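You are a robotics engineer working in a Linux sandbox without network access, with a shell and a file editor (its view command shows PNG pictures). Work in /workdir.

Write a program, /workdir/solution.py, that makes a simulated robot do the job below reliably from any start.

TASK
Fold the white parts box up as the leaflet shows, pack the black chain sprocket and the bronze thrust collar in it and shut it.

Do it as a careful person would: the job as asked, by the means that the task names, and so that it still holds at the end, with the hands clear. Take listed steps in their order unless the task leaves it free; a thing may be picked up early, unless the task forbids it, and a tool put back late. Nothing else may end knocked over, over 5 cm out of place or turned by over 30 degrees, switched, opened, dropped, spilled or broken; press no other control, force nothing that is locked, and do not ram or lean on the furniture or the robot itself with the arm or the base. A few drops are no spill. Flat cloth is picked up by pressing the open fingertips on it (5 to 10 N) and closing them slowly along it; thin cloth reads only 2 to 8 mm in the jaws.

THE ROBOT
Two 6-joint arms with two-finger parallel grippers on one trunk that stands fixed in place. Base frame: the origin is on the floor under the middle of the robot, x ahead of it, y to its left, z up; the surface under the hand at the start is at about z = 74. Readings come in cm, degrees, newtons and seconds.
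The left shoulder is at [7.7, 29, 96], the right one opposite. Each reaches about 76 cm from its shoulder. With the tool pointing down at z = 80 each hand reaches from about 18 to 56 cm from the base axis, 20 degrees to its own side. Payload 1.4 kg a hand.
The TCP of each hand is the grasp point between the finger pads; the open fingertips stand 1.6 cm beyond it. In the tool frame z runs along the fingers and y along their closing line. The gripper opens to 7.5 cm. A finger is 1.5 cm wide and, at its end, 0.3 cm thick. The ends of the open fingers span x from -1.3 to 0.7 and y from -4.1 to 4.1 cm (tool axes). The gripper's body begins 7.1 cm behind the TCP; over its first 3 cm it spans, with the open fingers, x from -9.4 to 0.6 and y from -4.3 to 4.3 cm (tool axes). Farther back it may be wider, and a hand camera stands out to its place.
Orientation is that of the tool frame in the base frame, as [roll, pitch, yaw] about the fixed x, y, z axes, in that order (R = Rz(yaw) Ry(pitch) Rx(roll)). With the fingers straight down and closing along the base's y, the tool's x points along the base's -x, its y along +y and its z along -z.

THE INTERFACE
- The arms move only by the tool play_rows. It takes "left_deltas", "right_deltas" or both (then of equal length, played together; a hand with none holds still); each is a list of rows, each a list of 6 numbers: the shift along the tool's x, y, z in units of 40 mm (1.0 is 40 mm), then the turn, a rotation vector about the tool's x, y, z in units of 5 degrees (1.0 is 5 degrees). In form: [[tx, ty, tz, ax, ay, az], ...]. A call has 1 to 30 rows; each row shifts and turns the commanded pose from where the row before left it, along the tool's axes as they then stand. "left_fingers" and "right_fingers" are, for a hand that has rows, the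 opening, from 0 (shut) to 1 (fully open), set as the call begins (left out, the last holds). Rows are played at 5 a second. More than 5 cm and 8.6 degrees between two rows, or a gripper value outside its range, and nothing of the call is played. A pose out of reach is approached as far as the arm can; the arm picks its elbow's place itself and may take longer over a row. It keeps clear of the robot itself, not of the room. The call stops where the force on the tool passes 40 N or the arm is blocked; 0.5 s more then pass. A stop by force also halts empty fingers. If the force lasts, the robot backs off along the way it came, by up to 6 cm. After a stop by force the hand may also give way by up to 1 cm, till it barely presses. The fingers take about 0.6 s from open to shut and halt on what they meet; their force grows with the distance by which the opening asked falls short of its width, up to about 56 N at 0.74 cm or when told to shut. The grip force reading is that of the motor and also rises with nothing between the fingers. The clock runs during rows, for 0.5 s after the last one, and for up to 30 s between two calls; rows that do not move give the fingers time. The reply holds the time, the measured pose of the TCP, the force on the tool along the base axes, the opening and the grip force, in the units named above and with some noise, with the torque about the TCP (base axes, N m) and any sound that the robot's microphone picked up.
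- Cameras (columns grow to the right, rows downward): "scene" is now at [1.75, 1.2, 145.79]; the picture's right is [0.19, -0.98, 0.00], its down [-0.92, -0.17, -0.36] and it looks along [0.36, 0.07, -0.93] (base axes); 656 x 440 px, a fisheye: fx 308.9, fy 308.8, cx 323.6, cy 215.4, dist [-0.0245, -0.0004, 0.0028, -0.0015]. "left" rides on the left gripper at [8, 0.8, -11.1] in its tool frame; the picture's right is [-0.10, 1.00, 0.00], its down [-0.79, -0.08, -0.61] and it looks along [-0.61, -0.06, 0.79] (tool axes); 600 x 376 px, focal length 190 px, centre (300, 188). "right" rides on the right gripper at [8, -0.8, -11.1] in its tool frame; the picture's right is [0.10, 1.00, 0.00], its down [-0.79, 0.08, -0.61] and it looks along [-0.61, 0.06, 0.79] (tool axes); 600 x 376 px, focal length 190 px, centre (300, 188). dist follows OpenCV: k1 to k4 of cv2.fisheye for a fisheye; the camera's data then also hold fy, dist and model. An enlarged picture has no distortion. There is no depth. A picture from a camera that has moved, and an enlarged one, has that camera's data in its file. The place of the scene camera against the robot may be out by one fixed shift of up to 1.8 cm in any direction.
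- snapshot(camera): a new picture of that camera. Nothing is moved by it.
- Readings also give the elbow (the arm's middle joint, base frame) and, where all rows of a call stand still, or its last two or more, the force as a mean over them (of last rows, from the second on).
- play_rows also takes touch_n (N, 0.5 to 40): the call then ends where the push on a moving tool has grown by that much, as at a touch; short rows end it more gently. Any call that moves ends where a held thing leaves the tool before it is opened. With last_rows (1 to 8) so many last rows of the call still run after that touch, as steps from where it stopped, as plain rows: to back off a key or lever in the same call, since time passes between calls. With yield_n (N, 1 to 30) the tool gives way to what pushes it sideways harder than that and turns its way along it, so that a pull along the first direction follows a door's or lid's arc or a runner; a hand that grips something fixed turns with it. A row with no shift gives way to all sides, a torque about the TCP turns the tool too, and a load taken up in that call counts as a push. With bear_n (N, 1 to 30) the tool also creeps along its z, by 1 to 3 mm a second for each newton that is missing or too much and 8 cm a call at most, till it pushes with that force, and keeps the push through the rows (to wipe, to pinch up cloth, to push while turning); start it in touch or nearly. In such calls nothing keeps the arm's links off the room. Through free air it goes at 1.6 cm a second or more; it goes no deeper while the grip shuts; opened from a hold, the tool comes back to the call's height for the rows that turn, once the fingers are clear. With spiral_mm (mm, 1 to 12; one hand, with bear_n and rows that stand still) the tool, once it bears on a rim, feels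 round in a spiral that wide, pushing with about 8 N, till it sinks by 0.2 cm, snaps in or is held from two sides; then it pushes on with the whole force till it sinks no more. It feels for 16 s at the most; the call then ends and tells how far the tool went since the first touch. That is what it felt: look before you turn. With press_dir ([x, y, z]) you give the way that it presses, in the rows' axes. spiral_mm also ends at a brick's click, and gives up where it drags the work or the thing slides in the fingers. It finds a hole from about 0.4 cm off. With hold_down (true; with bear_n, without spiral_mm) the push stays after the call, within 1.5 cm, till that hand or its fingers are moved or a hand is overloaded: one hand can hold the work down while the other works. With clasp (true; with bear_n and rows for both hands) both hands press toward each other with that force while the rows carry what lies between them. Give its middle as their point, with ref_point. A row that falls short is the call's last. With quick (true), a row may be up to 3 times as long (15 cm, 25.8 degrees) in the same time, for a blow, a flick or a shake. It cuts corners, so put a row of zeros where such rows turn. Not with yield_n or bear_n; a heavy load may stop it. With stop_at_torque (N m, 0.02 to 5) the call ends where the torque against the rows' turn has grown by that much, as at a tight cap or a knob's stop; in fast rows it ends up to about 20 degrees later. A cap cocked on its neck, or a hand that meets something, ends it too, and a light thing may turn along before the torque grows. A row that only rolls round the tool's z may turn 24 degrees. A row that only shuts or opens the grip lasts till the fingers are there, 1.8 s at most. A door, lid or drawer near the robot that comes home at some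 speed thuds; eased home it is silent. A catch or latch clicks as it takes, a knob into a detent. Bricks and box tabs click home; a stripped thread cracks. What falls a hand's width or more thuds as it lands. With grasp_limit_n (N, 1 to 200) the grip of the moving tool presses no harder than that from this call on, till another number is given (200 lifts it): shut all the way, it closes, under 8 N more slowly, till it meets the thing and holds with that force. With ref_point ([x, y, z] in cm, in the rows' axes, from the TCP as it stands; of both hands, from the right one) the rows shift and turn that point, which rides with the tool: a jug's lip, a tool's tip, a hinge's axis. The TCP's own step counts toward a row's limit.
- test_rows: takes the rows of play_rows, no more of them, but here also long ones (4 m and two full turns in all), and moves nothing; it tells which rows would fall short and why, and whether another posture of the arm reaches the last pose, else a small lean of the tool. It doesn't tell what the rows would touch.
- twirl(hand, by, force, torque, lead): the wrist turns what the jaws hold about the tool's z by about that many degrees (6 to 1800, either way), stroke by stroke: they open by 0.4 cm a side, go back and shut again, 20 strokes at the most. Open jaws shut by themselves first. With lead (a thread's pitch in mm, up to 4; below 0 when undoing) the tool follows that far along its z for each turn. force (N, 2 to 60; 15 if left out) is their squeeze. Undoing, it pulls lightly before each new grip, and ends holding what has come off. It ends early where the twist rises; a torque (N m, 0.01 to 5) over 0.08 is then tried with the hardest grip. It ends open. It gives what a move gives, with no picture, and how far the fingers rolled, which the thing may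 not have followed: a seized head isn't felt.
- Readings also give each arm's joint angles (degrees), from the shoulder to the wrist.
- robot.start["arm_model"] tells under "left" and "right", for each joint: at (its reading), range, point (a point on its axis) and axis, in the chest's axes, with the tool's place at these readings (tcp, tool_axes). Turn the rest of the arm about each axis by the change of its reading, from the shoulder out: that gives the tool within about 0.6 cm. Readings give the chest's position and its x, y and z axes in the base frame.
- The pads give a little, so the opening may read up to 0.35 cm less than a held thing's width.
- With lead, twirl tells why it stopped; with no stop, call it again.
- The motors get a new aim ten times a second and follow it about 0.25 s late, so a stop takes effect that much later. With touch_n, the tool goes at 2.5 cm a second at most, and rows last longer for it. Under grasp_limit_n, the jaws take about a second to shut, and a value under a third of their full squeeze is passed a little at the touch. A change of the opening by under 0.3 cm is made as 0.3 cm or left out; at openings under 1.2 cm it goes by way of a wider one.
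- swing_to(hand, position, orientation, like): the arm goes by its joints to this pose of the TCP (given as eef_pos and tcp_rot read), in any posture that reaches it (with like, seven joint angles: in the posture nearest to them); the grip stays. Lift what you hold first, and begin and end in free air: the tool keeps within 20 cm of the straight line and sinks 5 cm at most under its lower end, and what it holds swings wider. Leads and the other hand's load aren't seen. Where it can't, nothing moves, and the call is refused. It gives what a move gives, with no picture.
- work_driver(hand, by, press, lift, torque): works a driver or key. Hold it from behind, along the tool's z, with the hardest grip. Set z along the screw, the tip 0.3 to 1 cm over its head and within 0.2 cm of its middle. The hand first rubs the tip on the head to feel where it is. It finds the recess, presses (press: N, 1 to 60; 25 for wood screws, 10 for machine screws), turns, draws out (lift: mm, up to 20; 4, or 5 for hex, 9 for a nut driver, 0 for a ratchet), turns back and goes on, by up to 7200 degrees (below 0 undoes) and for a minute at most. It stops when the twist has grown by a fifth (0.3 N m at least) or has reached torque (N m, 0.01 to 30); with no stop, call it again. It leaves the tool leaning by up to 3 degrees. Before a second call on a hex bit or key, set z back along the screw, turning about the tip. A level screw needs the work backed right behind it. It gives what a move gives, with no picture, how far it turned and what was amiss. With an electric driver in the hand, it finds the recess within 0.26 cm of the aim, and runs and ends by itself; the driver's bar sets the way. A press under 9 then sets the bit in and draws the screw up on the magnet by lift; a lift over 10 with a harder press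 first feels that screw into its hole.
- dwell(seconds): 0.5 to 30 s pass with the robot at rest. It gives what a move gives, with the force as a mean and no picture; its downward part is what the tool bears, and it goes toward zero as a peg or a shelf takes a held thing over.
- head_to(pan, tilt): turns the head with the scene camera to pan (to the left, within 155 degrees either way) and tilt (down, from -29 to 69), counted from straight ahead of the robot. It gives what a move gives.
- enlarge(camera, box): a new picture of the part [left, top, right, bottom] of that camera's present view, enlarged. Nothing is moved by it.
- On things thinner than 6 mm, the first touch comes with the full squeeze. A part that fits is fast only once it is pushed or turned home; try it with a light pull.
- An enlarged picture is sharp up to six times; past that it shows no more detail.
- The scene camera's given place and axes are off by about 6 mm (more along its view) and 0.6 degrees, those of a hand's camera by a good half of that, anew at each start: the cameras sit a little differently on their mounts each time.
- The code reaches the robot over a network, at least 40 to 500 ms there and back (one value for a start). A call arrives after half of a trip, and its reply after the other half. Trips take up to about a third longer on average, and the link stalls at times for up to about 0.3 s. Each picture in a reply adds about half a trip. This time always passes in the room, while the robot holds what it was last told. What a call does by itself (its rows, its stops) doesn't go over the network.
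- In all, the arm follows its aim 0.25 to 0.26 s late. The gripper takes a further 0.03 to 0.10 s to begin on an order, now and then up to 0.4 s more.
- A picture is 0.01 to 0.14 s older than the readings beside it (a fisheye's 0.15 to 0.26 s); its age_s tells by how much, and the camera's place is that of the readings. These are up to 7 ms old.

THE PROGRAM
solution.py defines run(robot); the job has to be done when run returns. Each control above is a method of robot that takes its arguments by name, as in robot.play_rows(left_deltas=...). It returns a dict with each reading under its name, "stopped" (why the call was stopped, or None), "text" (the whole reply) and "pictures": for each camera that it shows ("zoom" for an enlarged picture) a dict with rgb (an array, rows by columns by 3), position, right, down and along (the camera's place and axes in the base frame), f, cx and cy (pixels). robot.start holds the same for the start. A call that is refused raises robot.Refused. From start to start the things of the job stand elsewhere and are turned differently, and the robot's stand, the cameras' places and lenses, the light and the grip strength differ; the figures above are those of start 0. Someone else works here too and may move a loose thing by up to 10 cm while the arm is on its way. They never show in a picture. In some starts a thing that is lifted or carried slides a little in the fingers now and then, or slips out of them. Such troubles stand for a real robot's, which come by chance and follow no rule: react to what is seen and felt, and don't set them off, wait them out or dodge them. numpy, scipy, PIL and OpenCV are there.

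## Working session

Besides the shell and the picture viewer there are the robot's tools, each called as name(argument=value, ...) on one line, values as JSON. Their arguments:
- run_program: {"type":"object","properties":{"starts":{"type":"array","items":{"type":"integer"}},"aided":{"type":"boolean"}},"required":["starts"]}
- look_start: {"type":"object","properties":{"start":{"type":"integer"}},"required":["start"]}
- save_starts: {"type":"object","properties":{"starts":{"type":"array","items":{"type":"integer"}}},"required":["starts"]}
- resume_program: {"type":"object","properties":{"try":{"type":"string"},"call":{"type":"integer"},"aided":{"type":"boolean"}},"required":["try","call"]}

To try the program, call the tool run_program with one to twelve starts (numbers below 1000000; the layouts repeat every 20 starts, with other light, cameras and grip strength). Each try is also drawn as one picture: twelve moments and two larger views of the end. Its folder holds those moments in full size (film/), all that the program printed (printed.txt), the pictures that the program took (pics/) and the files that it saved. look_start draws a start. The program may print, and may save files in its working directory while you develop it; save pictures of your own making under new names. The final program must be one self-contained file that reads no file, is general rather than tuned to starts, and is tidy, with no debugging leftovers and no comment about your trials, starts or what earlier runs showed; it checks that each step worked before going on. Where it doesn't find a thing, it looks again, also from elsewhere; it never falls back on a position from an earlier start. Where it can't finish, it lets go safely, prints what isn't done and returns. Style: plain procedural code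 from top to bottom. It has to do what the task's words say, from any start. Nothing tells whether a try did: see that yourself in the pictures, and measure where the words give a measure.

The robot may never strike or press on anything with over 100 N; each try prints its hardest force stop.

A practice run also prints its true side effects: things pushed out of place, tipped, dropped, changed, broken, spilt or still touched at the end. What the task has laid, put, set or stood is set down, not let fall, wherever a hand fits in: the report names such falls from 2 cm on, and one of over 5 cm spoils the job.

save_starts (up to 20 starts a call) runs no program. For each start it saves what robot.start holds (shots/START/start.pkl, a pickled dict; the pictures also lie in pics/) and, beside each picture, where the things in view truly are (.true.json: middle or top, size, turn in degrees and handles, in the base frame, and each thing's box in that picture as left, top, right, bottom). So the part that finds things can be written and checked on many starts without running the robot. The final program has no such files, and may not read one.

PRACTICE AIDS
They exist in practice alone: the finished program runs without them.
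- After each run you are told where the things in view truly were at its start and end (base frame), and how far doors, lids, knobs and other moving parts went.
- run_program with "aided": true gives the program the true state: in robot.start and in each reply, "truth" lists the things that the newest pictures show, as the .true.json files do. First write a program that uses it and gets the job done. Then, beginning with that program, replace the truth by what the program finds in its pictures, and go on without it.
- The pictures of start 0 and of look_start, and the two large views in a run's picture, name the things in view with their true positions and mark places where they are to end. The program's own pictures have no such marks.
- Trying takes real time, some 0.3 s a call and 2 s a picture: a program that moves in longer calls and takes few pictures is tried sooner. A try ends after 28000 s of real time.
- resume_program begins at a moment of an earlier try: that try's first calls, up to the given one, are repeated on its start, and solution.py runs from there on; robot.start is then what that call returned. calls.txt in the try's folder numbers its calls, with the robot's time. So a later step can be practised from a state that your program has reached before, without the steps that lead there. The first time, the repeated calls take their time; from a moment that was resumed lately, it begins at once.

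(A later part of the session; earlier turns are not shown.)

View /workdir/tmp/m189.png

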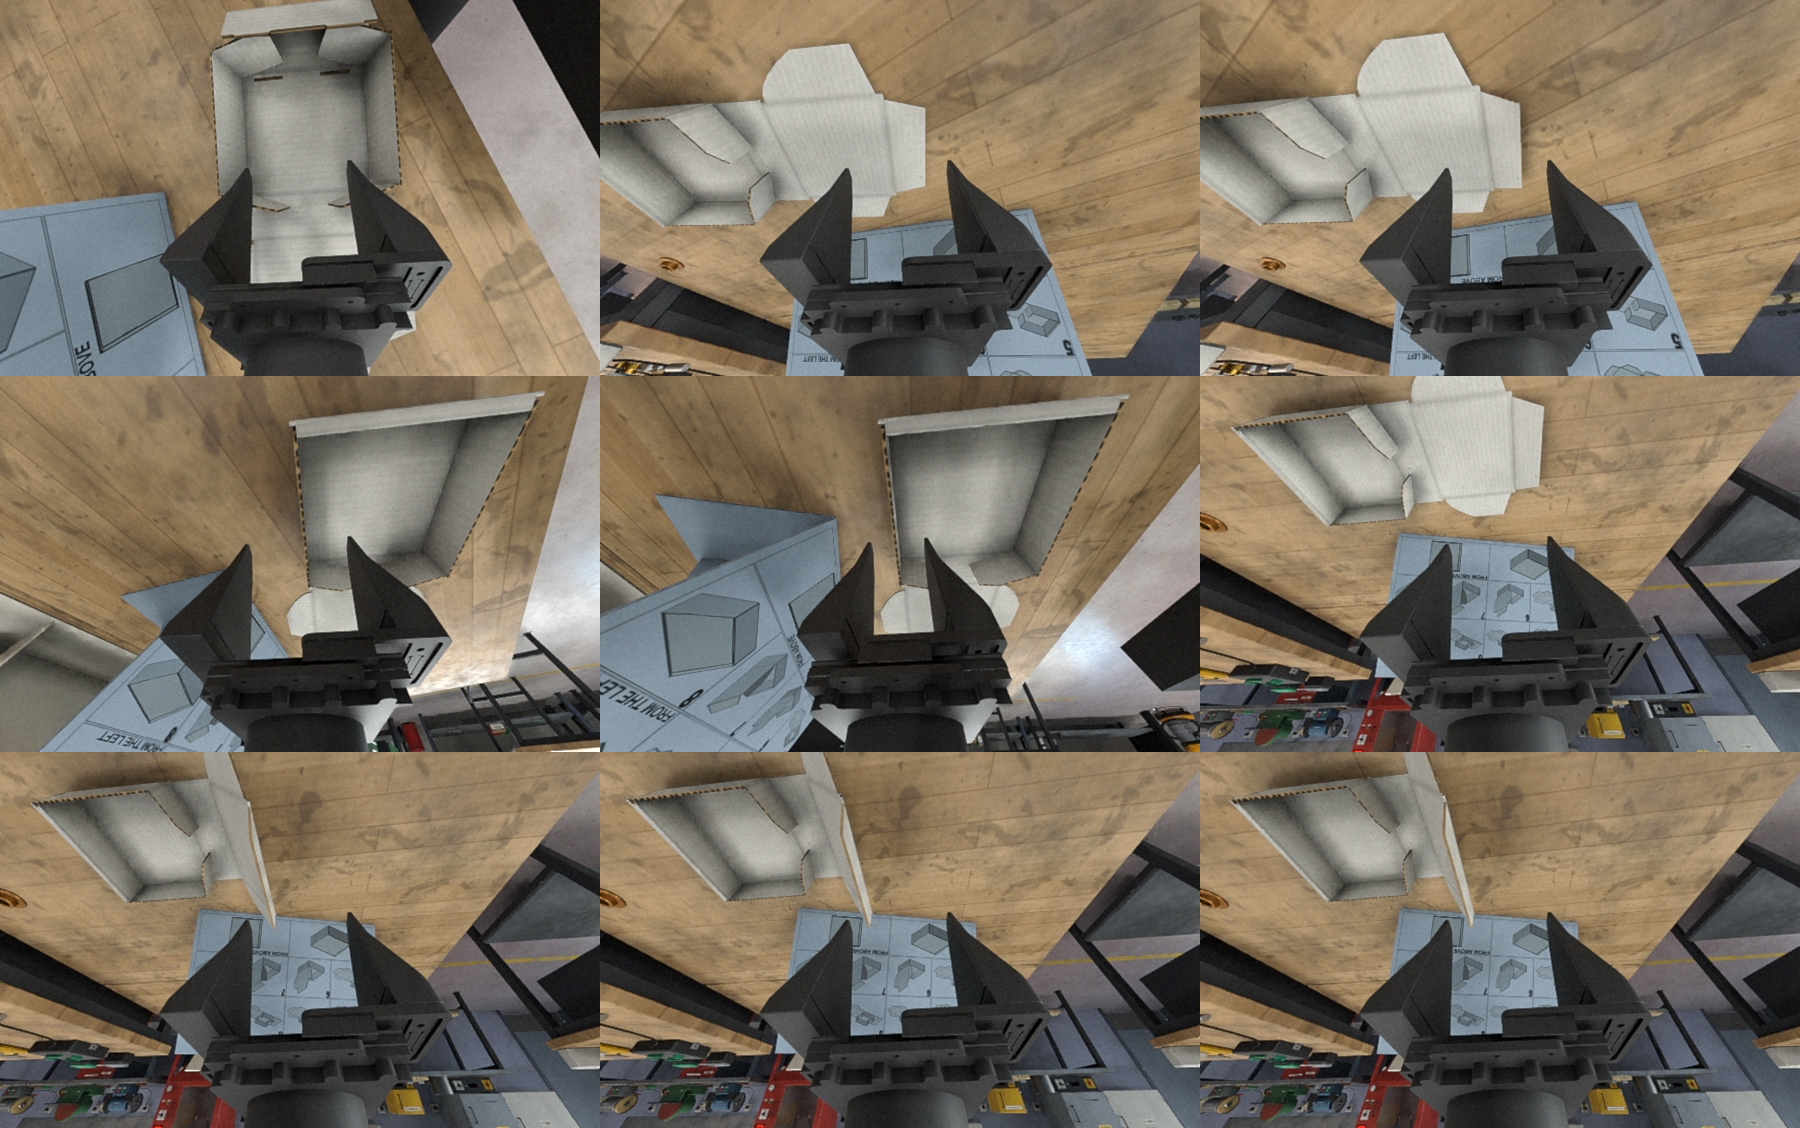

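```bash
cd /workdir; ls runs/115_start189 | head; cat src/h_two.py | sed -n 60,260p; cat src/m_steps.py src/n_main.py
```

```text
calls.txt
film
film.png
pics
printed.txt
solution.py
    for arm, facing, hold in product(S.arms.values(), (-1, 1), holds):
        way = SimpleNamespace(arm=arm, name=ear, facing=facing, hold=hold)
        held = [on_ear(way, x) for x in (EAR_START, 90, EAR_END[ear[2]])]
        free = [on_ear(way, x, 6) for x in (EAR_START, 90)]
        way.poses, way.ready = [(arm, held + free, 3.5), (other(arm), [hold] * 3 + [over(hold)] * 2, 0)], free[0]
        ways.append(way)
    return ways


def turn_ear(way):
    """Turns an ear in by its top edge and holds it overbent."""
    arm, name = way.arm, way.name
    start, end = max(angle(name), EAR_START), EAR_END[name[2]]
    rest, (point, R) = KEPT * end, on_ear(way, end)
    S.doubt = {name: (0, 115)}
    hold_blank(way)
    move(arm, [on_ear(way, start, up) for up in (6, 3, 0)], opening=OPEN if start < 60 else 4)
    move(arm, [on_ear(way, start)], opening=0, rows=4, grasp_limit_n=20)
    move(arm, [on_ear(way, x) for x in arc(start, end, 7.5)], turn_speed=40)
    short = (point - where(arm)) @ R[:, 1]
    move(arm, [(point + np.clip(short, -1.2, 1.2) * R[:, 1], R)], rows=HOLD_ROWS + 3)
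    move(arm, [on_ear(way, x) for x in arc(end, rest, 7.5)], turn_speed=40)
    move(arm, [on_ear(way, rest)], opening=3.5, rows=2)
    move(arm, [on_ear(way, rest, 6)])
    release_blank(way)
    expect(name, rest)


def fold_ear(ways):
    """Turns an ear in until it stays nearly square to its wall."""
    name = ways[0].name
    for spare in (3, 3, 1.5, 0, 0):
        way = arrive(ways)
        if angle(name) > EAR_LEAST[name[2]] + spare:
            return
        if angle(("side", name[1])) < 55:
            fold_flap(ways_to_fold(("side", name[1])), SIDE_LEAST)
        else:
            turn_ear(way)
    raise Failed(f"the {name} won't stay in")


def mend_ears():
    """Turns the back ears in again where they may have opened, as long as the back wall is down."""
    for ear in BACK_EARS:
        if angle(ear) < EAR_LEAST[1] + 1.5 and angle("back") < 30:
            S.doubt = {**S.doubt, ear: (60, 100)}
            fold_ear(ways_to_turn(ear, [at_front(x, u=-4.5 * ear[1]) for x in (70, 90, 110)]))


# The roll (the sum of the angles of the wall top's two creases), the tool's lean, its opening and its push.
ROLL_PATH = ((45, -40, 5, 0), (70, -40, 5.6, 1.5), (95, -35, 6, 3), (115, -28, 5.8, 4), (130, -20, 5.2, 5),
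             (140, -14, 4.6, 5), (150, -8, 3.6, 5))
PLATE = np.array([-8, 0, -6])  # where the gripper's base meets a wall that stands between the fingers


def rocked(way, lean, roll):
    """The tool across the front wall, tipped along it so that its base comes to lie over the wall's top."""
    return leaning(way, lean) @ spin(1, np.radians(np.interp(roll, [45, 140], [0, 24])))


def behind(way, front, roll, lean=-40, opening=0):
    """The pose with the inner fingertip behind the inner wall, or under its end while that is low."""
    lead = np.interp(roll, [0, 18, 45, 100], [0, 9, 9, 0])
    edge = on_panel("inner", [way.side * np.interp(front, [0, 70], [4.2, 5.6]), -19.2, -HALF_CARD],
                    {"front": front, "top": roll / 2 - lead, "inner": roll / 2 + lead})[0]
    downward = -slope(way, max(front + roll, 103 + lean))
    depth = np.interp(front + roll, [60, 90, 150, 185], [2, 1.3, 1.3, 2])  # less while the push lifts the box's front
    point = edge + downward * min(depth, (edge[2] - 0.7) / max(-downward[2], 0.01))
    return point + slope(way, lean) * (opening / 2 + 0.25 * (front + roll < 140)), rocked(way, lean, roll)


def outside(way, front, opening, back=0):
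    """The pose with the outer fingertip on the front wall's outer face, or drawn back from there."""
    point = on_panel("front", [5.6 * way.side, -11.85, -HALF_CARD - 0.1], {"front": front})[0]
    R = leaning(way, -40)
    return point - slope(way, -40) * opening / 2 - back * R[:, 2], R


def astride(way, up=0):
    """The pose with the fingers astride the rolled wall and the gripper's base on its top."""
    return np.array([5.6 * way.side, -7.33, 2.3 + up]), rocked(way, 0, 180)


def on_ears(height):
    """The pose with the backs of the fingers across both back ears. Pressing draws the hand towards the robot."""
    return at_front(270, 5.6, height, 0.35 * np.cos(S.x[2]))


def ways_to_roll():
    ways = []
    for arm, side in product(S.arms.values(), (-1, 1)):
        way = SimpleNamespace(arm=arm, heading=90 - 90 * side, out=np.array([0, -1.0, 0]), side=side)
        way.ready = np.array([0, -15, 10]), leaning(way, -15)
        poses = [way.ready, behind(way, 0, 18), behind(way, 45, 30), astride(way), astride(way, 6.5)]
        poses += [behind(way, 90, *state[:3]) for state in ROLL_PATH[::2]]
        way.poses = [(arm, poses, 3.5), (other(arm), [on_ears(9.5)] + [on_ears(5.4)] * (len(poses) - 1), 6)]
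        ways.append(way)
    return ways


def hold_sides(holder):
    """Presses on both back ears and draws them together, which stands the side walls upright."""
    travel(holder, *on_ears(9.5), OPEN, alone=False)
    look(holder)
    touch_down(holder, on_ears(6.3), 6)
    narrowest = np.interp((angle(("side", -1)) + angle(("side", 1))) / 2, [75, 80], [4.4, 5.2])
    for opening in np.linspace(OPEN, narrowest, 4)[1:]:
        move(holder, [on_ears(3.4 + 0.39 * opening)], opening=opening, force=[0, 0, -12], rows=4)


def raise_front(way):
    """Gets the inner fingertip behind the inner wall and lifts the front wall by it."""
    arm, front, roll = way.arm, angle("front"), angle("top") + angle("inner")
    point, R = behind(way, front, roll)
    move(arm, [(point + [0, -4, 5], R)], opening=0, rows=6)
    move(arm, [(point + [0, -2.5, 0.8], R), (point, R)], speed=6)
    states = [(x, roll + (x - front) / 5) for x in arc(front, 70, 12)]
    move(arm, [behind(way, *state) for state in states], speed=5)
    for opening in (2.5, 5):
        move(arm, [behind(way, *states[-1], opening=opening)], opening=opening)


def stand_front(way):
    """Stands a half rolled wall up with the outer finger. Pressed on while it leans, it would drag the ears in."""
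    start = angle("front") - 16
    move(way.arm, [outside(way, start, OPEN, back) for back in (7, 0)], opening=OPEN, speed=6)
    move(way.arm, [outside(way, x, OPEN) for x in arc(start, 98, 12)], speed=5)
    for opening in (6.5, 5.5):
        move(way.arm, [outside(way, 98, opening)], opening=opening)


def snap_tabs(way):
    """Bears on the wall's top and pinches the wall again and again till the tabs drop in. Tells whether they did."""
    arm, (point, R) = way.arm, astride(way)
    top, S.heard = (point + R @ (PLATE - TIP), R), ""
    move(arm, [astride(way, 0.3)], opening=0, rows=8, force=[0, 0, -3], grasp_limit_n=15)
    for push, squeeze in ((15, 20), (22, 20), (22, 30), (26, 20), (26, 45)) + ((3, 55), (29, 30), (29, 45)) * 5:
        for opening, force in ((0, push), (1.5, max(push, 15))):  # tabs that bear on the floor slide only unloaded
            with suppress(Failed):
                move(arm, [top], PLATE, 1, rows=5, force=[0, 0, -force], opening=opening, grasp_limit_n=squeeze)
        if "click" in S.heard or arm.opening > 4:  # fingers that stay apart hold a wall that is jammed on the ears
            break
    move(arm, [top], PLATE, rows=3, force=[0, 0, 0])
    move(arm, [astride(way)], opening=3, rows=3)
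    return "click" in S.heard


def unroll(way):
    """Lets the wall spring back. It would stay wedged in the fingers unless they open all the way."""
    for roll, lean, opening, _ in ROLL_PATH[:1:-1]:
        move(way.arm, [behind(way, 90, roll, lean, opening)], opening=opening, force=[0, 0, 0])
    point, R = behind(way, 65, roll, lean, OPEN)
    move(way.arm, [(point, R)], opening=OPEN, rows=4)
    move(way.arm, [(point - 6 * R[:, 2], R)], speed=4)


def roll_over(way):
    """Raises the front wall and rolls the inner wall down over the ears until its tabs click."""
    arm, holder = way.arm, other(way.arm)
    again = angle("top") + angle("inner") > 58  # creases that have been bent no longer bear the front wall up
    hold_sides(holder)
    S.doubt, S.safe_height = {"front": (0, 92), "inner": (0, 88)}, 11
    (stand_front if again else raise_front)(way)
    assume(("front", "top", "inner"), [52, 35, 72])  # where they spring back to
    for roll, lean, opening, push in ROLL_PATH[2 * again:]:
        opening -= 1.1 * again
        move(arm, [behind(way, 90, roll, lean, opening)], speed=3, rows=3, force=[0, 0, -push], opening=opening)
    home = where(arm)[2] < 4.6 and snap_tabs(way)  # a hand that stays higher hasn't got astride the wall
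    if home:
        move(arm, [astride(way, 7)])
    else:
        unroll(way)
    move(holder, [on_ears(5.6)], force=[0, 0, 0], rows=2)
    move(holder, [on_ears(9.5)])
    park(holder)
    if not home:
        raise Failed("the tabs haven't clicked")


def roll_front(ways):
    """Makes the double front wall, unless it stands already: without its tabs it would lean far out."""
    way = arrive(ways)
    if angle("front") < 85:
        roll_over(way)
    assume((("side", -1), ("side", 1), ("ear", -1, -1), ("ear", 1, -1), "top", "inner"), [90, 90, 90, 90, 84, 96])
    S.doubt, S.safe_height = dict.fromkeys(BACK_EARS, (60, 100)), 8
    expect("front", 90)


# ---------------------------------------------------------------- the job

def list_steps():
    """Each step's name, its function, the ways to do it and the angles for its flap."""
    far = 1 if np.cos(S.x[2]) > 0 else -1
    steps = [("creasing the inner wall", fold_flap, ways_to_fold("inner", low_only=True), 15)]
    steps += [("raising a side wall", fold_flap, ways_to_fold(("side", s)), SIDE_LEAST) for s in (far, -far)]
    steps += [("turning an ear in", fold_ear, ways_to_turn(("ear", s, t), on_blank(*hold)))
              for t, hold in ((-1, (20, 10)), (1, (-10.5, -30))) for s in (-far, far)]
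    steps += [("rolling the front wall", roll_front, ways_to_roll())]
    steps += [("raising the back wall", raise_back, ways_at_lid(poses_to_raise))]
    steps += [("folding a wing", fold_wing, ways_to_wing(s)) for s in (far, -far)]
    steps += [("folding the lid's flap", bend_flap, ways_at_lid(poses_to_bend))]
    steps += [("packing the parts", pack, ways_to_pack())]
    return steps + [("shutting the lid", shut_lid, ways_at_lid(poses_to_shut))]


def let_go():
    """Eases both hands off whatever they touch and parks them."""
    for arm in sorted(S.arms.values(), key=lambda arm: arm.force[2], reverse=True):
        if arm.loaded and arm.opening > 2:
            point, R = pose_at(arm, arm.aim)
            with suppress(Failed):
                move(arm, [to_box(np.r_[point[:2], TABLE + HUB_GRIP], R)], touch_n=8)
        arm.loaded, (point, R) = False, pose_at(arm, arm.aim)
        if point[2] < TABLE + S.safe_height - 0.5:
            with suppress(Failed):
                move(arm, [to_box(point, R)], opening=arm.opening + 2.5, force=[0, 0, 0], rows=3)
                move(arm, [to_box(point - R[:, 2] * min(4, TABLE + S.safe_height - point[2]), R)])
            with suppress(Failed):
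                rise(arm, S.safe_height + 1)
        with suppress(Failed):
            park(arm)
        swing(arm, parked(arm, 0))


def attempt(step, *arguments):
    """Does a step; where it goes wrong, lets go, finds everything anew and tries again."""
    S.barred = []  # places of the box where a hand hasn't got to its work
    for tries_left in reversed(range(6)):
        try:
            return step(*arguments)
        except Failed as trouble:
            if not tries_left:
                raise
            print(f"{trouble}; trying again")
            if "can't get there" in str(trouble) and tries_left < 5:
                S.barred.append(S.x[POSE].copy())
            let_go()
            with suppress(Failed):
                find_box(12, 30)
            find_parts(len(S.parts))
```

```bash
cd /workdir; python3 -c "
from PIL import Image
im=Image.new('RGB',(1800,1200))
src=[('115_start189','485',(180,0,420,260)),('115_start189','546',(0,0,360,240)),('115_start189','564',(0,0,360,240)),('115_start189','538',(0,30,360,270))]
for i,(r,k,b) in enumerate(src):
    c=Image.open(f'runs/{r}/pics/{k}_left.png').convert('RGB').crop(b)
    s=min(900/c.width,600/c.height)
    im.paste(c.resize((int(c.width*s),int(c.height*s)),Image.LANCZOS),((i%2)*900,(i//2)*600))
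im.save('tmp/m189b.png')
"
```

```text
(no output)
```

View /workdir/tmp/m189b.png

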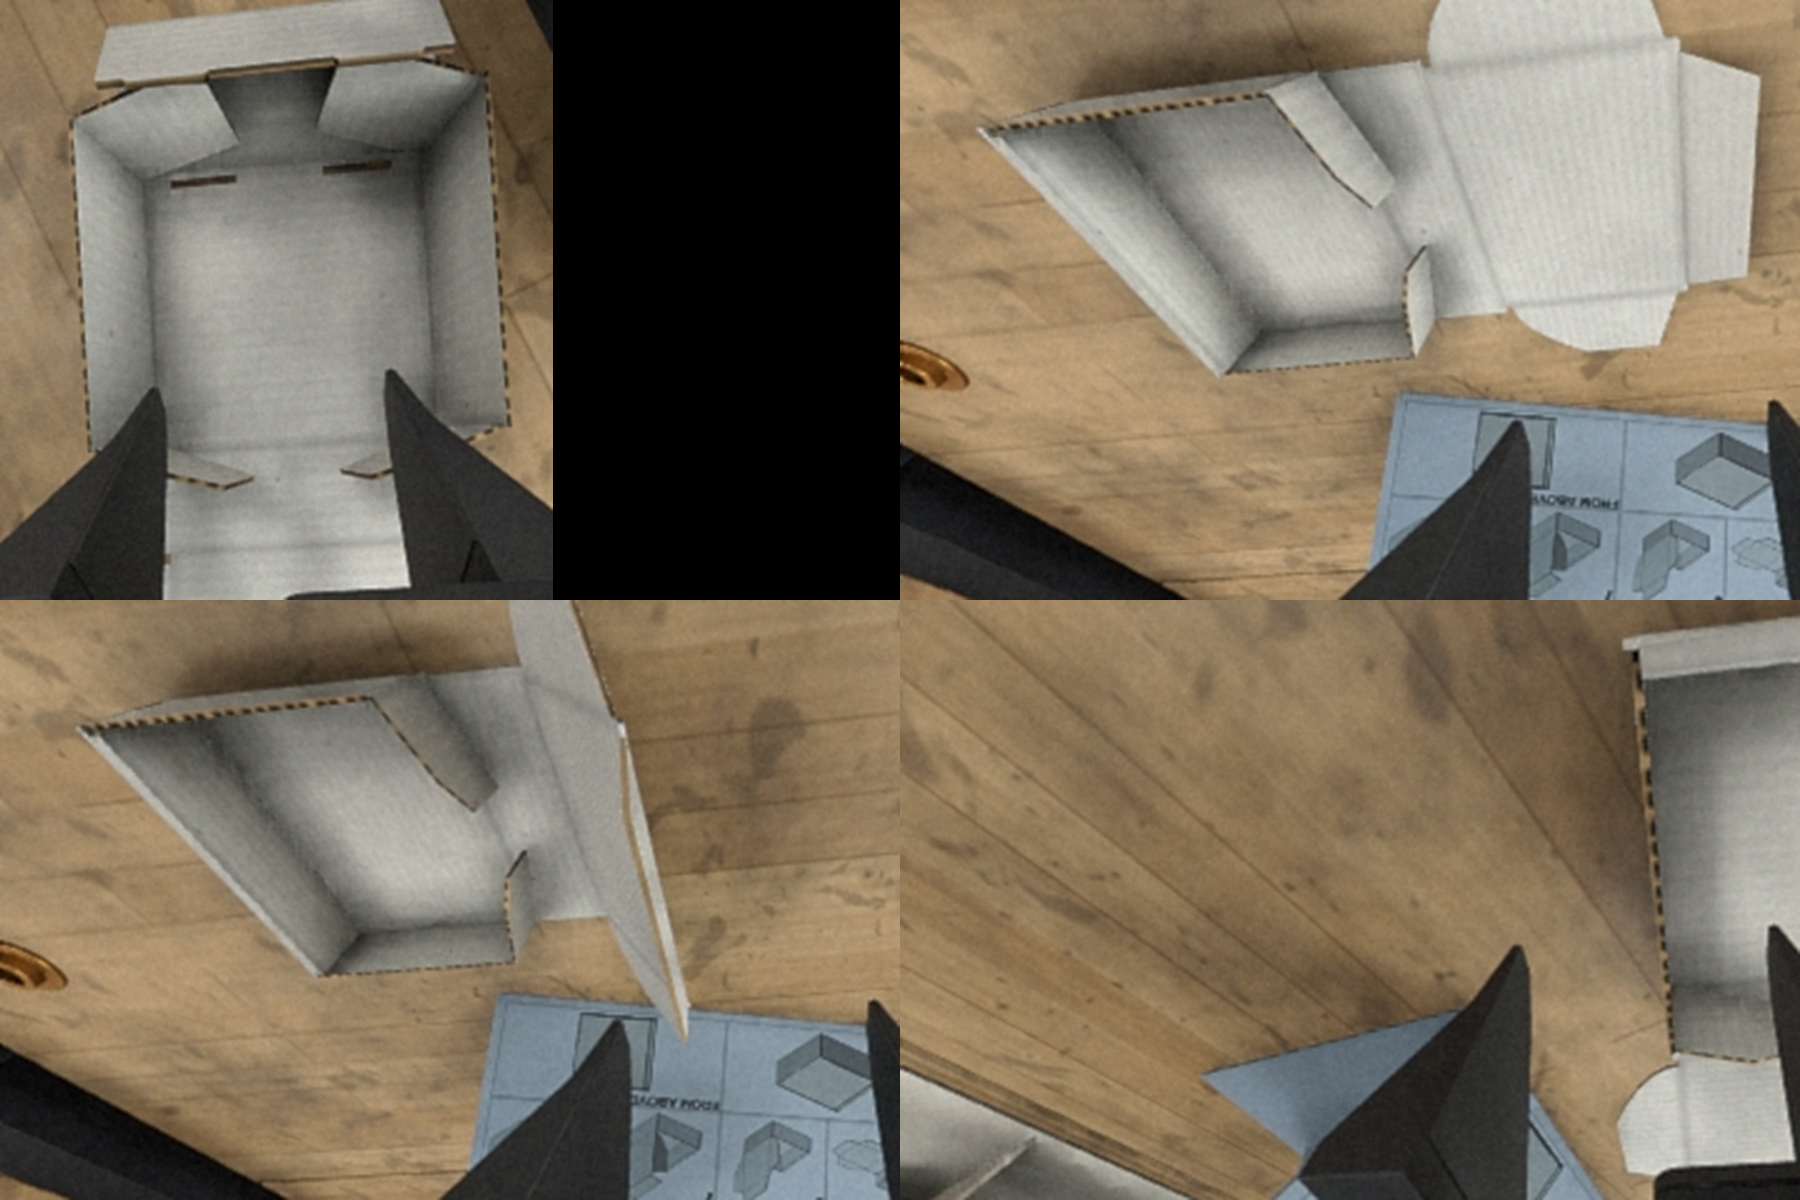

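```bash
cd /workdir; grep -n "EAR_LEAST\|EAR_END\|EAR_START =\|^KEPT" src/*.py | head; ls -t tmp/*.py | head -30 | tr '\n' ' '; sed -n 150,320p src/d_vision.py; sed -n 60,150p src/f_look.py; cat runs/115_start189/pics/546_left.json
```

```text
src/g_fold.py:5:KEPT = 0.59  # the share of a bend that a crease keeps when it has been held for some seconds
src/h_two.py:43:EAR_START = 32  # closing the open fingers at this angle takes a straight ear along
src/h_two.py:44:EAR_END = {-1: 147, 1: 151}  # how far the front and the back ears are overbent
src/h_two.py:45:EAR_LEAST = {-1: 78, 1: 82}  # a back ear that stands out farther jams the back wall
src/h_two.py:62:        held = [on_ear(way, x) for x in (EAR_START, 90, EAR_END[ear[2]])]
src/h_two.py:72:    start, end = max(angle(name), EAR_START), EAR_END[name[2]]
src/h_two.py:93:        if angle(name) > EAR_LEAST[name[2]] + spare:
src/h_two.py:105:        if angle(ear) < EAR_LEAST[1] + 1.5 and angle("back") < 30:
tmp/final_115.py tmp/d_vision_114.py tmp/cal5.py tmp/cal4.py tmp/rollstat.py tmp/run_reroll.py tmp/e114.py tmp/run_force.py tmp/e1.py tmp/wingpose.py tmp/fl.py tmp/run_new.py tmp/ed.py tmp/v2.py tmp/v1.py tmp/w2.py tmp/w1.py tmp/final_109.py tmp/wingstat2.py tmp/wingstat.py tmp/sheet.py tmp/first_look.py tmp/final_105.py tmp/e.py tmp/aside_mc.py tmp/r118.py tmp/e2.py tmp/disc_ev.py tmp/disc_set.py tmp/final_103.py     profiles = np.mean([sample(view.white, line + k * along) for k in (-2, 0, 2)], 0)
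    kernel = np.r_[np.ones(half), 0, -np.ones(half)] / half
    steps = np.lib.stride_tricks.sliding_window_view(profiles, len(kernel), axis=1) @ kernel
    offsets = offsets[half:-half]
    best = np.clip((steps * (1 - 0.3 * (offsets / reach) ** 2)).argmax(1), 1, len(offsets) - 2)
    low, peak, high = (steps[np.arange(len(best)), best + k] for k in (-1, 0, 1))
    return offsets[best] + np.clip(0.25 * (low - high) / np.minimum(low - 2 * peak + high, -1e-6), -0.5, 0.5), peak


def fit(view, x, prior, covariance, reaches, doubtful=()):
    """Moves the estimate x until the edges lie on the picture's. Also tells which of them do."""
    trust = np.linalg.inv(covariance)
    for reach in reaches:
        edges = edges_in_view(view, x, doubtful)
        offset, height = find_steps(view, edges.pixels, edges.across, reach)
        found = edges.seen & (height > max(8, 0.3 * np.percentile(np.r_[0, height[edges.seen]], 80)))
        J, change = edges.jacobian, np.zeros(len(x))
        for scale in np.maximum(0.5, reach * 0.5 * 0.7 ** np.arange(5)):
            weight = 0.15 * found / (1 + ((offset - J @ change) / scale) ** 2) ** 2 / scale ** 2
            information = (J.T * weight) @ J + trust
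            change = np.linalg.solve(information, (J.T * weight) @ offset + trust @ (prior - x))
        x = x + change
    return x, np.linalg.inv(information), found | edges.seen & ~edges.glare, found & (abs(offset - J @ change) < 1)


def start_estimate(x, y, yaw):
    hand = np.r_[np.radians([2, 2, 2, 2.5, 2.5, 2.5]), 0.35, 0.3, 0.4, np.radians([0.4] * 3)]
    S.x = np.r_[x, y, yaw, np.zeros(50)]
    S.cov = np.diag(np.r_[2, 2, 0.05, [0.002] * 14, hand, hand, [1.2] * 3, [0.012] * 3, [1] * 6] ** 2)


def loosen(slots, spread):
    """Makes the estimate that much less sure of these entries."""
    S.cov[slots, slots] += np.diag(np.broadcast_to(np.square(spread), np.shape(S.x[slots])))


def fingertip_pixel(view, expected):
    """The apex of the dark finger that points up the picture near this pixel, or None."""
    corner = np.round(expected).astype(int) - 16
    patch = view.rgb[corner[1]:corner[1] + 36, corner[0]:corner[0] + 33, 0].astype(np.float32)
    patch = cv2.GaussianBlur(cv2.resize(patch, None, fx=4, fy=4, interpolation=cv2.INTER_CUBIC), (0, 0), 2)
    finger, ground = np.percentile(patch[-8:], 10), np.median(patch)
    labels = cv2.connectedComponents((patch < (finger + ground) / 2).astype(np.uint8))[1]
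    rows, columns = np.nonzero(labels == labels[-1, patch[-1].argmin()])
    widths = np.bincount(rows - rows.min(), minlength=13)
    if ground < 1.6 * finger or rows.min() < 4 or widths[6] < 14 or not 18 <= widths[12] <= 28:
        return None
    return corner + (np.array([columns[rows < rows.min() + 5].mean(), rows.min() - 0.5]) - 1.5) / 4


def fit_fingertips(view):
    """Places a hand's camera against its own fingertips."""
    arm, slots = S.arms[view.name], np.r_[MOUNT[view.name]][6:]
    _, _, p, R = forward(arm, link_angles(arm, *view.arms[arm.hand][:2], S.x) + S.x[PLAY])
    for side in (-1, 1):
        tip = p + R @ (APEX * [1, side, 1] + [0, side * arm.opening / 2, 0])
        expected, *moved = [project(view, *camera_pose(view, x)[:2], tip)
                            for x in [S.x, *(S.x + 1e-4 * np.eye(len(S.x))[slots])]]
        found = fingertip_pixel(view, expected)
        if found is not None:
            J = np.zeros((2, len(S.x)))
            J[:, slots] = (moved - expected).T / 1e-4
            gain = S.cov @ J.T @ np.linalg.inv(J @ S.cov @ J.T + 0.7 ** 2 * np.eye(2))
            S.x, S.cov = S.x + gain @ (found - expected), S.cov - gain @ J @ S.cov


def search_pose(view, x, shift, turn, step, doubtful=()):
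    """Tries the box in all places this near to x; gives the one where its outline shows best."""
    edges, (eye, axes, _) = edges_in_view(view, x, doubtful), camera_pose(view, x)
    chosen = np.nonzero(edges.outline & ((EDGE_PANEL > 0) | (step < 0.6)))[0][::2]
    rim = edges.points[chosen] - [*x[:2], 0]
    outward = edges.outward[chosen] * np.where(EDGE_PANEL[chosen] > 0, 0.8 * step, 0.24)[:, None]
    rows, columns = np.indices(view.white.shape)
    light = np.pad(np.log(view.white + 5), 1, constant_values=np.nan)
    light[1:-1, 1:-1][behind_fingers(view, np.stack([columns, rows], -1))] = np.nan
    steps = np.arange(-(shift // step), shift // step + 1) * step
    places = np.stack(np.meshgrid(steps, steps, [0]), -1).reshape(-1, 1, 3)
    best, pose = -np.inf, x[POSE]
    for yaw in np.arange(-(turn // (3 * step)), turn // (3 * step) + 1) * 3 * step:
        sides = []
        for side in (-1.3, 1):
            points = (rim + side * outward) @ spin(2, np.radians(yaw)).T + places + [*x[:2], 0]
            pixels = np.clip(project(view, eye, axes, points) + 1.5, 0, np.array(light.shape[::-1]) - 1).astype(int)
            sides.append(light[pixels[..., 1], pixels[..., 0]])
        score = np.nansum(np.clip(sides[0] - sides[1], -0.2, 0.4) - 0.1, 1) - 0.05 * norm(places[:, 0])
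        if score.max() - 0.01 * abs(yaw) > best:
            best, pose = score.max() - 0.01 * abs(yaw), x[POSE] + places[score.argmax(), 0] + [0, 0, np.radians(yaw)]
    return np.r_[pose, x[3:]]


def search_angles(view, x, ranges):
    """Tries these creases at all angles in their ranges; gives the estimate where the edges show best."""
    grid = list(product(*[np.linspace(low, high, int((high - low) / 3) + 1) for low, high in ranges.values()]))
    trials, heights = np.tile(x, (len(grid), 1)), []
    trials[:, [SLOT[name] for name in ranges]] = np.radians(grid)
    for trial in trials:
        edges = edges_in_view(view, trial)
        offset, height = find_steps(view, edges.pixels[edges.seen], edges.across[edges.seen], 3)
        heights.append(height * np.exp(-(offset / 2.5) ** 2))
    full = 0.7 * np.percentile(np.concatenate(heights + [[15]]), 90)
    scores = [np.sum(np.clip(height / full, 0, 1) - 0.4) for height in heights]
    return trials[np.argmax(scores - 1.5 * abs(trials - x).sum(1))]


def forget(slots, spread):
    S.cov[slots] = S.cov[:, slots] = 0
    loosen(slots, spread)


def match(view, creases, cov, roughly):
    """A new estimate that suits the picture, with the share of the edges that it finds."""
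    x, prior, cov = S.x.copy(), S.x.copy(), cov.copy()
    if roughly:
        x = fit(view, search_pose(view, x, 6, 9, 0.75), prior, cov, (16, 12))[0]
    elif cov[0, 0] > 0.5:
        x = search_pose(view, x, min(5, 2 * cov[0, 0] ** 0.5), 100 * cov[2, 2] ** 0.5, 0.5, creases)
    x = fit(view, x, prior, cov, (9, 5, 3), creases)[0]
    edges = [name for name in creases if "back" in creases and PANELS[name][0] == "lid"]  # these are tried last
    for wall in dict.fromkeys(lineage(name)[-2] for name in creases):
        x = search_angles(view, x, {name: creases[name] for name in creases
                                    if wall in lineage(name) and name not in edges})
    for name in edges:
        x = search_angles(view, x, {name: creases[name]})
    for slot in map(SLOT.get, creases):
        prior[slot] = x[slot]
        cov[slot] = cov[:, slot] = 0
        cov[slot, slot] = 0.01
    x, cov, seen, good = fit(view, x, prior, cov, (4, 3, 2))
    return SimpleNamespace(x=x, cov=cov, good=good, share=good.sum() / max(seen.sum(), 50))


def see(view, creases, roughly=False):
    """Updates the estimate from a picture; creases gives ranges for those whose angles are in doubt."""
    S.x[PLAY] = 0
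    forget(PLAY, SLOP)
    loosen(CREASES, 0.02 * (S.x[CREASES] > 0.1))
    best = match(view, creases, S.cov, roughly)
    if best.share < 0.8:
        firm = S.cov.copy()
        loosen(PLAY, 5 * SLOP)
        unmoved = S.cov.copy()
        loosen(POSE, [1.5, 1.5, 0.07])
        for cov, enough in ((S.cov, 0.8), (unmoved, 0.6)):
            if best.share < enough:
                best = max(best, match(view, creases, cov, roughly), key=lambda found: found.share)
        if roughly:  # while a hand is still being learned, its errors are likelier than a box that has moved
            x, cov, _, good = fit(view, best.x, S.x, firm, (4, 3, 2))
            if good.sum() > 0.9 * best.good.sum():
                best.x, best.cov = x, cov
    lid = np.degrees(best.x[SLOT["back"]] + best.x[SLOT["lid"]])
    if best.share < (np.interp(lid, [120, 175], [0.55, 0.3]) if angle("front") > 45 else 0.68):  # folded, it shows less
        return False
    S.x, S.cov, S.good, S.share = best.x, best.cov, best.good, best.share
    return True
    def mean(image, zone):
        return cv2.filter2D(image, -1, zone / zone.sum(), borderType=cv2.BORDER_REPLICATE)

    inside = [mean(light, (abs(radius - 1.9) < 0.6) & (sector == k)) for k in range(8)]
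    around = [mean(light, (abs(radius - 3.4) < 0.6) & (sector == k)) for k in range(8)]
    contrast = np.sort(np.minimum(np.subtract(around, inside), 1), 0)
    score = (contrast[:2].mean(0) + contrast.mean(0)).max(-1) / 2 * (mean(free * 1.0, radius < 3.2) > 0.9)
    places = []
    while score.max() > 0.42 and len(places) < 3:
        best = grid.reshape(-1, 2)[score.argmax()]
        weight = np.maximum(score - 0.8 * score.max(), 0) * (norm(grid - best) < 2)
        places.append((grid * weight[..., None]).sum((0, 1)) / weight.sum())
        score[norm(grid - best) < 5] = 0
    return places


def find_box(shift, turn):
    """Finds the box from the head, up to so many cm and degrees from where it is thought to be."""
    for pan, tilt in HEAD_POSES:
        view, before = overview(pan, tilt), S.x.copy()
        S.x = search_pose(view, S.x, shift, turn, 1.4, S.doubt)
        forget(POSE, [2, 2, 0.08])
        if see(view, S.doubt):
            S.doubt, S.way = {name: (angle(name) - 15, angle(name) + 15) for name in S.doubt}, None
            return view
        S.x = before
    raise Failed("the box isn't found")


def along_plate(y):
    """A picture from the right hand of the strip of the table that the robot's base plate hides from the head."""
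    arm = S.arms["right"]
    glide(arm, aims_for(arm, np.array([28, y, TABLE + 12]), pointing(180, 15, 0)), opening=OPEN)
    view = picture(arm.hand)
    park(arm)
    return view


def find_parts(count):
    """Finds up to so many parts on the table, and lists the darker one first."""
    viewpoints = [(overview, pose, 0, 60) for pose in HEAD_POSES] + [(along_plate, [y], -6, 15) for y in (-22, -2)]
    S.parts, shades = [], []
    for look_from, pose, near, far in viewpoints:
        if len(S.parts) >= count:
            break
        view = look_from(*pose)
        xs, ys = S.table_edge + np.arange(near, far, 0.4), np.arange(S.table_end, 55, 0.4)
        for place in find_discs(view, xs[xs < 75], ys):
            apart = norm(place - S.x[:2]) > 9 and all(norm(place - known) > 5 for known in S.parts)
            if apart and room_gap(np.r_[place, TABLE]) > -1.5 and len(S.parts) < count:
                S.parts.append(place)
                shades.append(from_above(view, *(place[:, None] + np.arange(-2, 2.1)))[0][..., 0].mean())
    S.parts = [S.parts[k] for k in np.argsort(shades)]


def look(arm):
    """Finds the box and the angles of the creases in doubt with this hand's camera, if need be from higher up."""
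    aim, seen = arm.aim, see(picture(arm.hand), S.doubt)
    if not seen:
        rise(arm, pose_at(arm, aim)[0][2] - TABLE + 6)
        seen = see(picture(arm.hand), S.doubt)
        glide(arm, aim)
    if not seen:
        raise Failed("the box isn't seen")
    S.doubt = {}


def calibrate(arm):
    """Learns how a hand and its camera are off their readings, by looking at the blank in several ways."""
    side, found = -arm.sign, 0
    middle = np.array([31, side * np.clip(side * S.x[1], -2, 28), TABLE + 10])
    for shift, turn, lean, towards in (([0, 3, 3], 0, 0, 0), ([3, 6, 0], -70, 15, 180), ([-1, 0, 0], 15, 20, 90),
                                       ([-2, 5, -2], -80, 15, 0)):
        glide(arm, aims_for(arm, middle + np.multiply(shift, [1, side, 1]),
                            pointing(180 + side * turn, lean, side * towards)), opening=OPEN)
        view = picture(arm.hand)
        fit_fingertips(view)
        found += see(view, {}, roughly=found < 2)
    park(arm)
    if found < 2:
        raise Failed(f"the {arm.hand} hand's camera doesn't make out the blank")


def get_ready(robot):
    """Parks the arms and finds the things on the table."""
    S.robot, S.arms = robot, {hand: make_arm(robot.start, hand) for hand in HANDS}
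    S.safe_height, S.next_steps, S.parts, S.doubt, S.way, S.heard = 8, [], [], {}, None, ""
    S.table_edge, S.table_end = 19, -100  # the robot's base plate hides what is nearer from the head
    S.leaflet = SimpleNamespace(foot=0, axes=np.eye(3), half_width=0)
    read(robot.start)
    start_estimate(38, 15, 0)
{"position": [31.64, 44.81, 108.46], "right": [0.1157, 0.9925, 0.0398], "down": [0.5946, -0.1013, 0.7976], "along": [0.7957, -0.0686, -0.6018], "f": 189.6, "cx": 300.0, "cy": 188.0, "age_s": 0.026}
```

```bash
cd /workdir; cat tmp/wingstat2.py | head -60; sed -n 1,107p src/d_vision.py; sed -n 135,200p src/e_plan.py; grep -n "def expect" -A8 src/*.py; grep -n "def lid_up" -A5 src/*.py; cat src/z_run.py
```

```text
import glob,re
for f in sorted(glob.glob('runs/09[0-9]_start*/trace.txt')+glob.glob('runs/106*/trace.txt')):
    L=open(f).read().split('\n')
    for i,l in enumerate(L):
        m=re.search(r'== \d+ #\d+ press_over (w[-+]) (\w) ?([\d.]*)',l)
        if m and float(m[3])>165:
            rows=[x for x in L[i-14:i] if ' press_over:' in x or ' pin:' in x][-7:]
            def g(x): 
                q=re.search(r'd \[(.*?)\] F \[(.*?)\] op ([\d.]+) g (\d+)',x); w=re.search(re.escape(m[1])+r'=(\d+)',x); return f"d[{' '.join(q[1].split())}] op{q[3]} g{q[4]} {w and w[1]}"
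            lk=[x for x in L[:i] if x.startswith('  look')][-1]
            print(f[5:-10].replace('_start',':'),m[1],m[3][:3],re.search(r'dpose (\[.*?\])',lk)[1],'|',g(rows[0]),'|',g(rows[3]))


# ---------------------------------------------------------------- seeing the box

APEX = np.array([0.6, 0.15, 1.6])  # the corner of a fingertip that the hand's camera sees
SLOP = np.radians([0.1, 0.1, 0.1, 0.25, 0.25, 0.25])  # the joints' play from one picture to the next


def make_view(name, picture):
    """A picture, its camera's data and the state of the arms as it was taken."""
    red, green, blue = np.moveaxis(picture["rgb"].astype(np.float32), 2, 0)
    return SimpleNamespace(
        name=name, rgb=picture["rgb"], dist=picture.get("dist"),
        white=cv2.GaussianBlur(np.maximum(np.minimum(green, blue) - 0.5 * red, 0), (0, 0), 0.6),
        f=np.array([picture["f"], picture.get("fy", picture["f"])]),
        centre=np.array([picture["cx"], picture["cy"]]) - 0.5,
        p=np.array(picture["position"], float),
        R=Rotation.from_matrix(np.array([picture[k] for k in ("right", "down", "along")]).T).as_matrix(),
        arms={arm.hand: (arm.q, arm.sent - arm.q, arm.opening) for arm in S.arms.values()})


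def link_angles(arm, q, pull, x):
    """Where the links truly are when the motors read q and are pulled that far further."""
    return q + x[MOUNT[arm.hand]][:6] + sag(arm, q) - BACKLASH * np.clip(pull, -0.03, 0.03)


def turning(axes, pivots):
    """Twists (turn, then shift of the origin) of rotations about these lines."""
    return np.c_[axes, np.cross(pivots, axes)]


def shifting(axes):
    return np.c_[0 * axes, axes]


def camera_pose(view, x):
    """The camera's true place and axes, and how each entry of the estimate would move it."""
    twists, mount = np.zeros((len(x), 6)), x[MOUNT[view.name]][-6:]
    if view.name == "scene":
        eye, axes, frame = view.p + mount[:3], matrix(mount[3:]) @ view.R, np.eye(3)
        twists[PLAY] = np.r_[shifting(frame) * 5, turning(frame, eye) * 0.05]
    else:
        arm, (q, pull, _) = S.arms[view.name], view.arms[view.name]
        _, _, p, R = forward(arm, q)
        points, joint_axes, tcp, frame = forward(arm, link_angles(arm, q, pull, x) + x[PLAY])
        eye = tcp + frame @ ((view.p - p) @ R + mount[:3])
        axes = frame @ matrix(mount[3:]) @ R.T @ view.R
        twists[PLAY] = twists[MOUNT[view.name]][:6] = turning(joint_axes, points)
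    twists[MOUNT[view.name]][-6:] = np.r_[shifting(frame.T), turning(frame.T, eye)]
    return eye, axes, twists


def project(view, eye, axes, points):
    x, y, z = np.moveaxis((points - eye) @ axes, -1, 0)
    if view.dist is None:
        scale = 1 / np.maximum(z, 0.1)
    else:
        r = np.maximum(np.hypot(x, y), 1e-9)
        t = np.arctan2(r, z)
        scale = t * np.polyval([*view.dist[::-1], 1], t * t) / r
    return np.stack([x * scale, y * scale], -1) * view.f + view.centre


def sample(image, pixels):
    return map_coordinates(image, [pixels[..., 1], pixels[..., 0]], order=1, mode="nearest")


def in_plain_view(view, x, eye, points, pixels):
    """Which points lie in the picture and are hidden by neither arm."""
    height, width = view.white.shape
    free = np.all((pixels > 4) & (pixels < [width - 5, height - 5]), -1) & ~behind_fingers(view, pixels)
    rays = (points - eye) / norm(points - eye)[..., None]
    for hand, (q, pull, opening) in view.arms.items():
        if hand != view.name:
            centres, radii = balls(S.arms[hand], link_angles(S.arms[hand], q, pull, x), opening)
            along = np.clip(rays @ (centres - eye).T, 0, norm(points - eye)[..., None])
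            free &= np.all(norm(centres - eye) ** 2 - along ** 2 > (radii + 0.8) ** 2, -1)
    return free


def behind_fingers(view, pixels):
    """Which pixels of a hand's camera its own gripper may fill."""
    rows, across = pixels[..., 1], abs(pixels[..., 0] - 300)
    if view.name == "scene":
        return np.zeros(rows.shape, bool)
    half_width = np.interp(rows, [150, 200, 240, 275, 376], [12, 38, 70, 125, 135])
    opening = view.arms[view.name][2]
    between = (rows < 238) & (across < 6.3 * opening - 8)
    return (rows > 150) & (across < half_width + 9 * opening) & ~between


def panels_on_rays(frames, eye, points, margin):
    """Whether another panel lies before, or behind, each rim point as seen from the eye."""
    before, behind = np.zeros((2, len(points)), bool)
    for k, (R, t) in enumerate(zip(*frames[:2])):
        start, rays = (eye - t) @ R, (points - eye) @ R
        reach = -start[2] / np.where(abs(rays[:, 2]) < 1e-6, 1e-6, rays[:, 2])
        outline = np.array(PANELS[NAMES[k]][3])
        sides = np.roll(outline, -1, axis=0) - outline
        outward = sides[:, ::-1] * [1, -1] / norm(sides)[:, None]
        beyond = (start + rays * reach[:, None])[:, :2] @ outward.T - (outline * outward).sum(1)
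        hit = (beyond.max(1) < margin) & (EDGE_PANEL != k) & (reach > 0)
        before |= hit & (reach < 1)
        behind |= hit & (reach >= 1)
    return before, behind


    look(hold.arm)
    (carry if by_wall else drag)(hold, boxes[score.argmax()])
    move(hold.arm, [hold.ready])
    look(hold.arm)
    return True


def station(ways):
    """The best of these ways to do a step, after moving the box to where there is a good one."""
    for least in (1, 0.7, 0.5, 0.4, 0.3, 0.2, 0.1):
        ease = [margins(way, S.x[None, POSE])[0] for way in ways]
        if min(max(ease), blank_margins(S.x[None, POSE])[0] + 1.5) > least or lid_slope() > 75:
            return ways[np.argmax(ease)]
        if not shift_box(ways, least, by_wall=True) and S.parts:
            shift_box(ways, least, by_wall=False)
    raise Failed("the box can't be brought within reach")


def arrive(ways):
    """The way to do a step, with its hand over its place and the box seen from there."""
    for least in (0.45, 0.25, 0):
        last = S.way if S.doubt and any(way is S.way for way in ways) else None
        S.way = way = last or station(ways)
        travel(way.arm, *way.ready, OPEN)
        look(way.arm)
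        if margins(way, S.x[None, POSE])[0] > least or lid_slope() > 75:
            return way
    raise Failed("the box doesn't stay within reach")
src/g_fold.py:14:def expect(name, degrees):
src/g_fold.py-15-    """Notes about where a crease should now rest, and that the box may have shifted."""
src/g_fold.py-16-    assume([name], degrees)
src/g_fold.py-17-    loosen(POSE, [0.75, 0.75, 0.03])
src/g_fold.py-18-
src/g_fold.py-19-
src/g_fold.py-20-def leaning(work, lean):
src/g_fold.py-21-    """The tool with its fingers closing across the crease and its top leaning inwards."""
src/g_fold.py-22-    return pointing(work.heading, lean, np.degrees(np.arctan2(-work.out[1], -work.out[0])))
src/b_box.py:92:def lid_up():
src/b_box.py-93-    return 25 < lid_slope() < 170
src/b_box.py-94-
src/b_box.py-95-
src/b_box.py-96-def assume(names, degrees):
src/b_box.py-97-    S.x[[SLOT[name] for name in names]] = np.radians(degrees)


def run(robot):
    to_do = ["folding the box", "packing the parts", "shutting the lid"]
    try:
        get_ready(robot)
        for arm in S.arms.values():
            attempt(calibrate, arm)
        attempt(put_aside)
        steps = list_steps()
        for k, (_, step, *arguments) in enumerate(steps):
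            to_do = [name for name, *_ in steps[k:]]
            S.next_steps = [ways for _, _, ways, *_ in steps[k + 1:]]
            attempt(step, *arguments)
        print("The box is folded, packed and shut.")
    except Exception as trouble:  # whatever it is, the hands have to let go
        print(f"Stopped, because {trouble}. Not done: {', '.join(to_do)}.")
    with suppress(Failed, robot.Refused):
        let_go()
```

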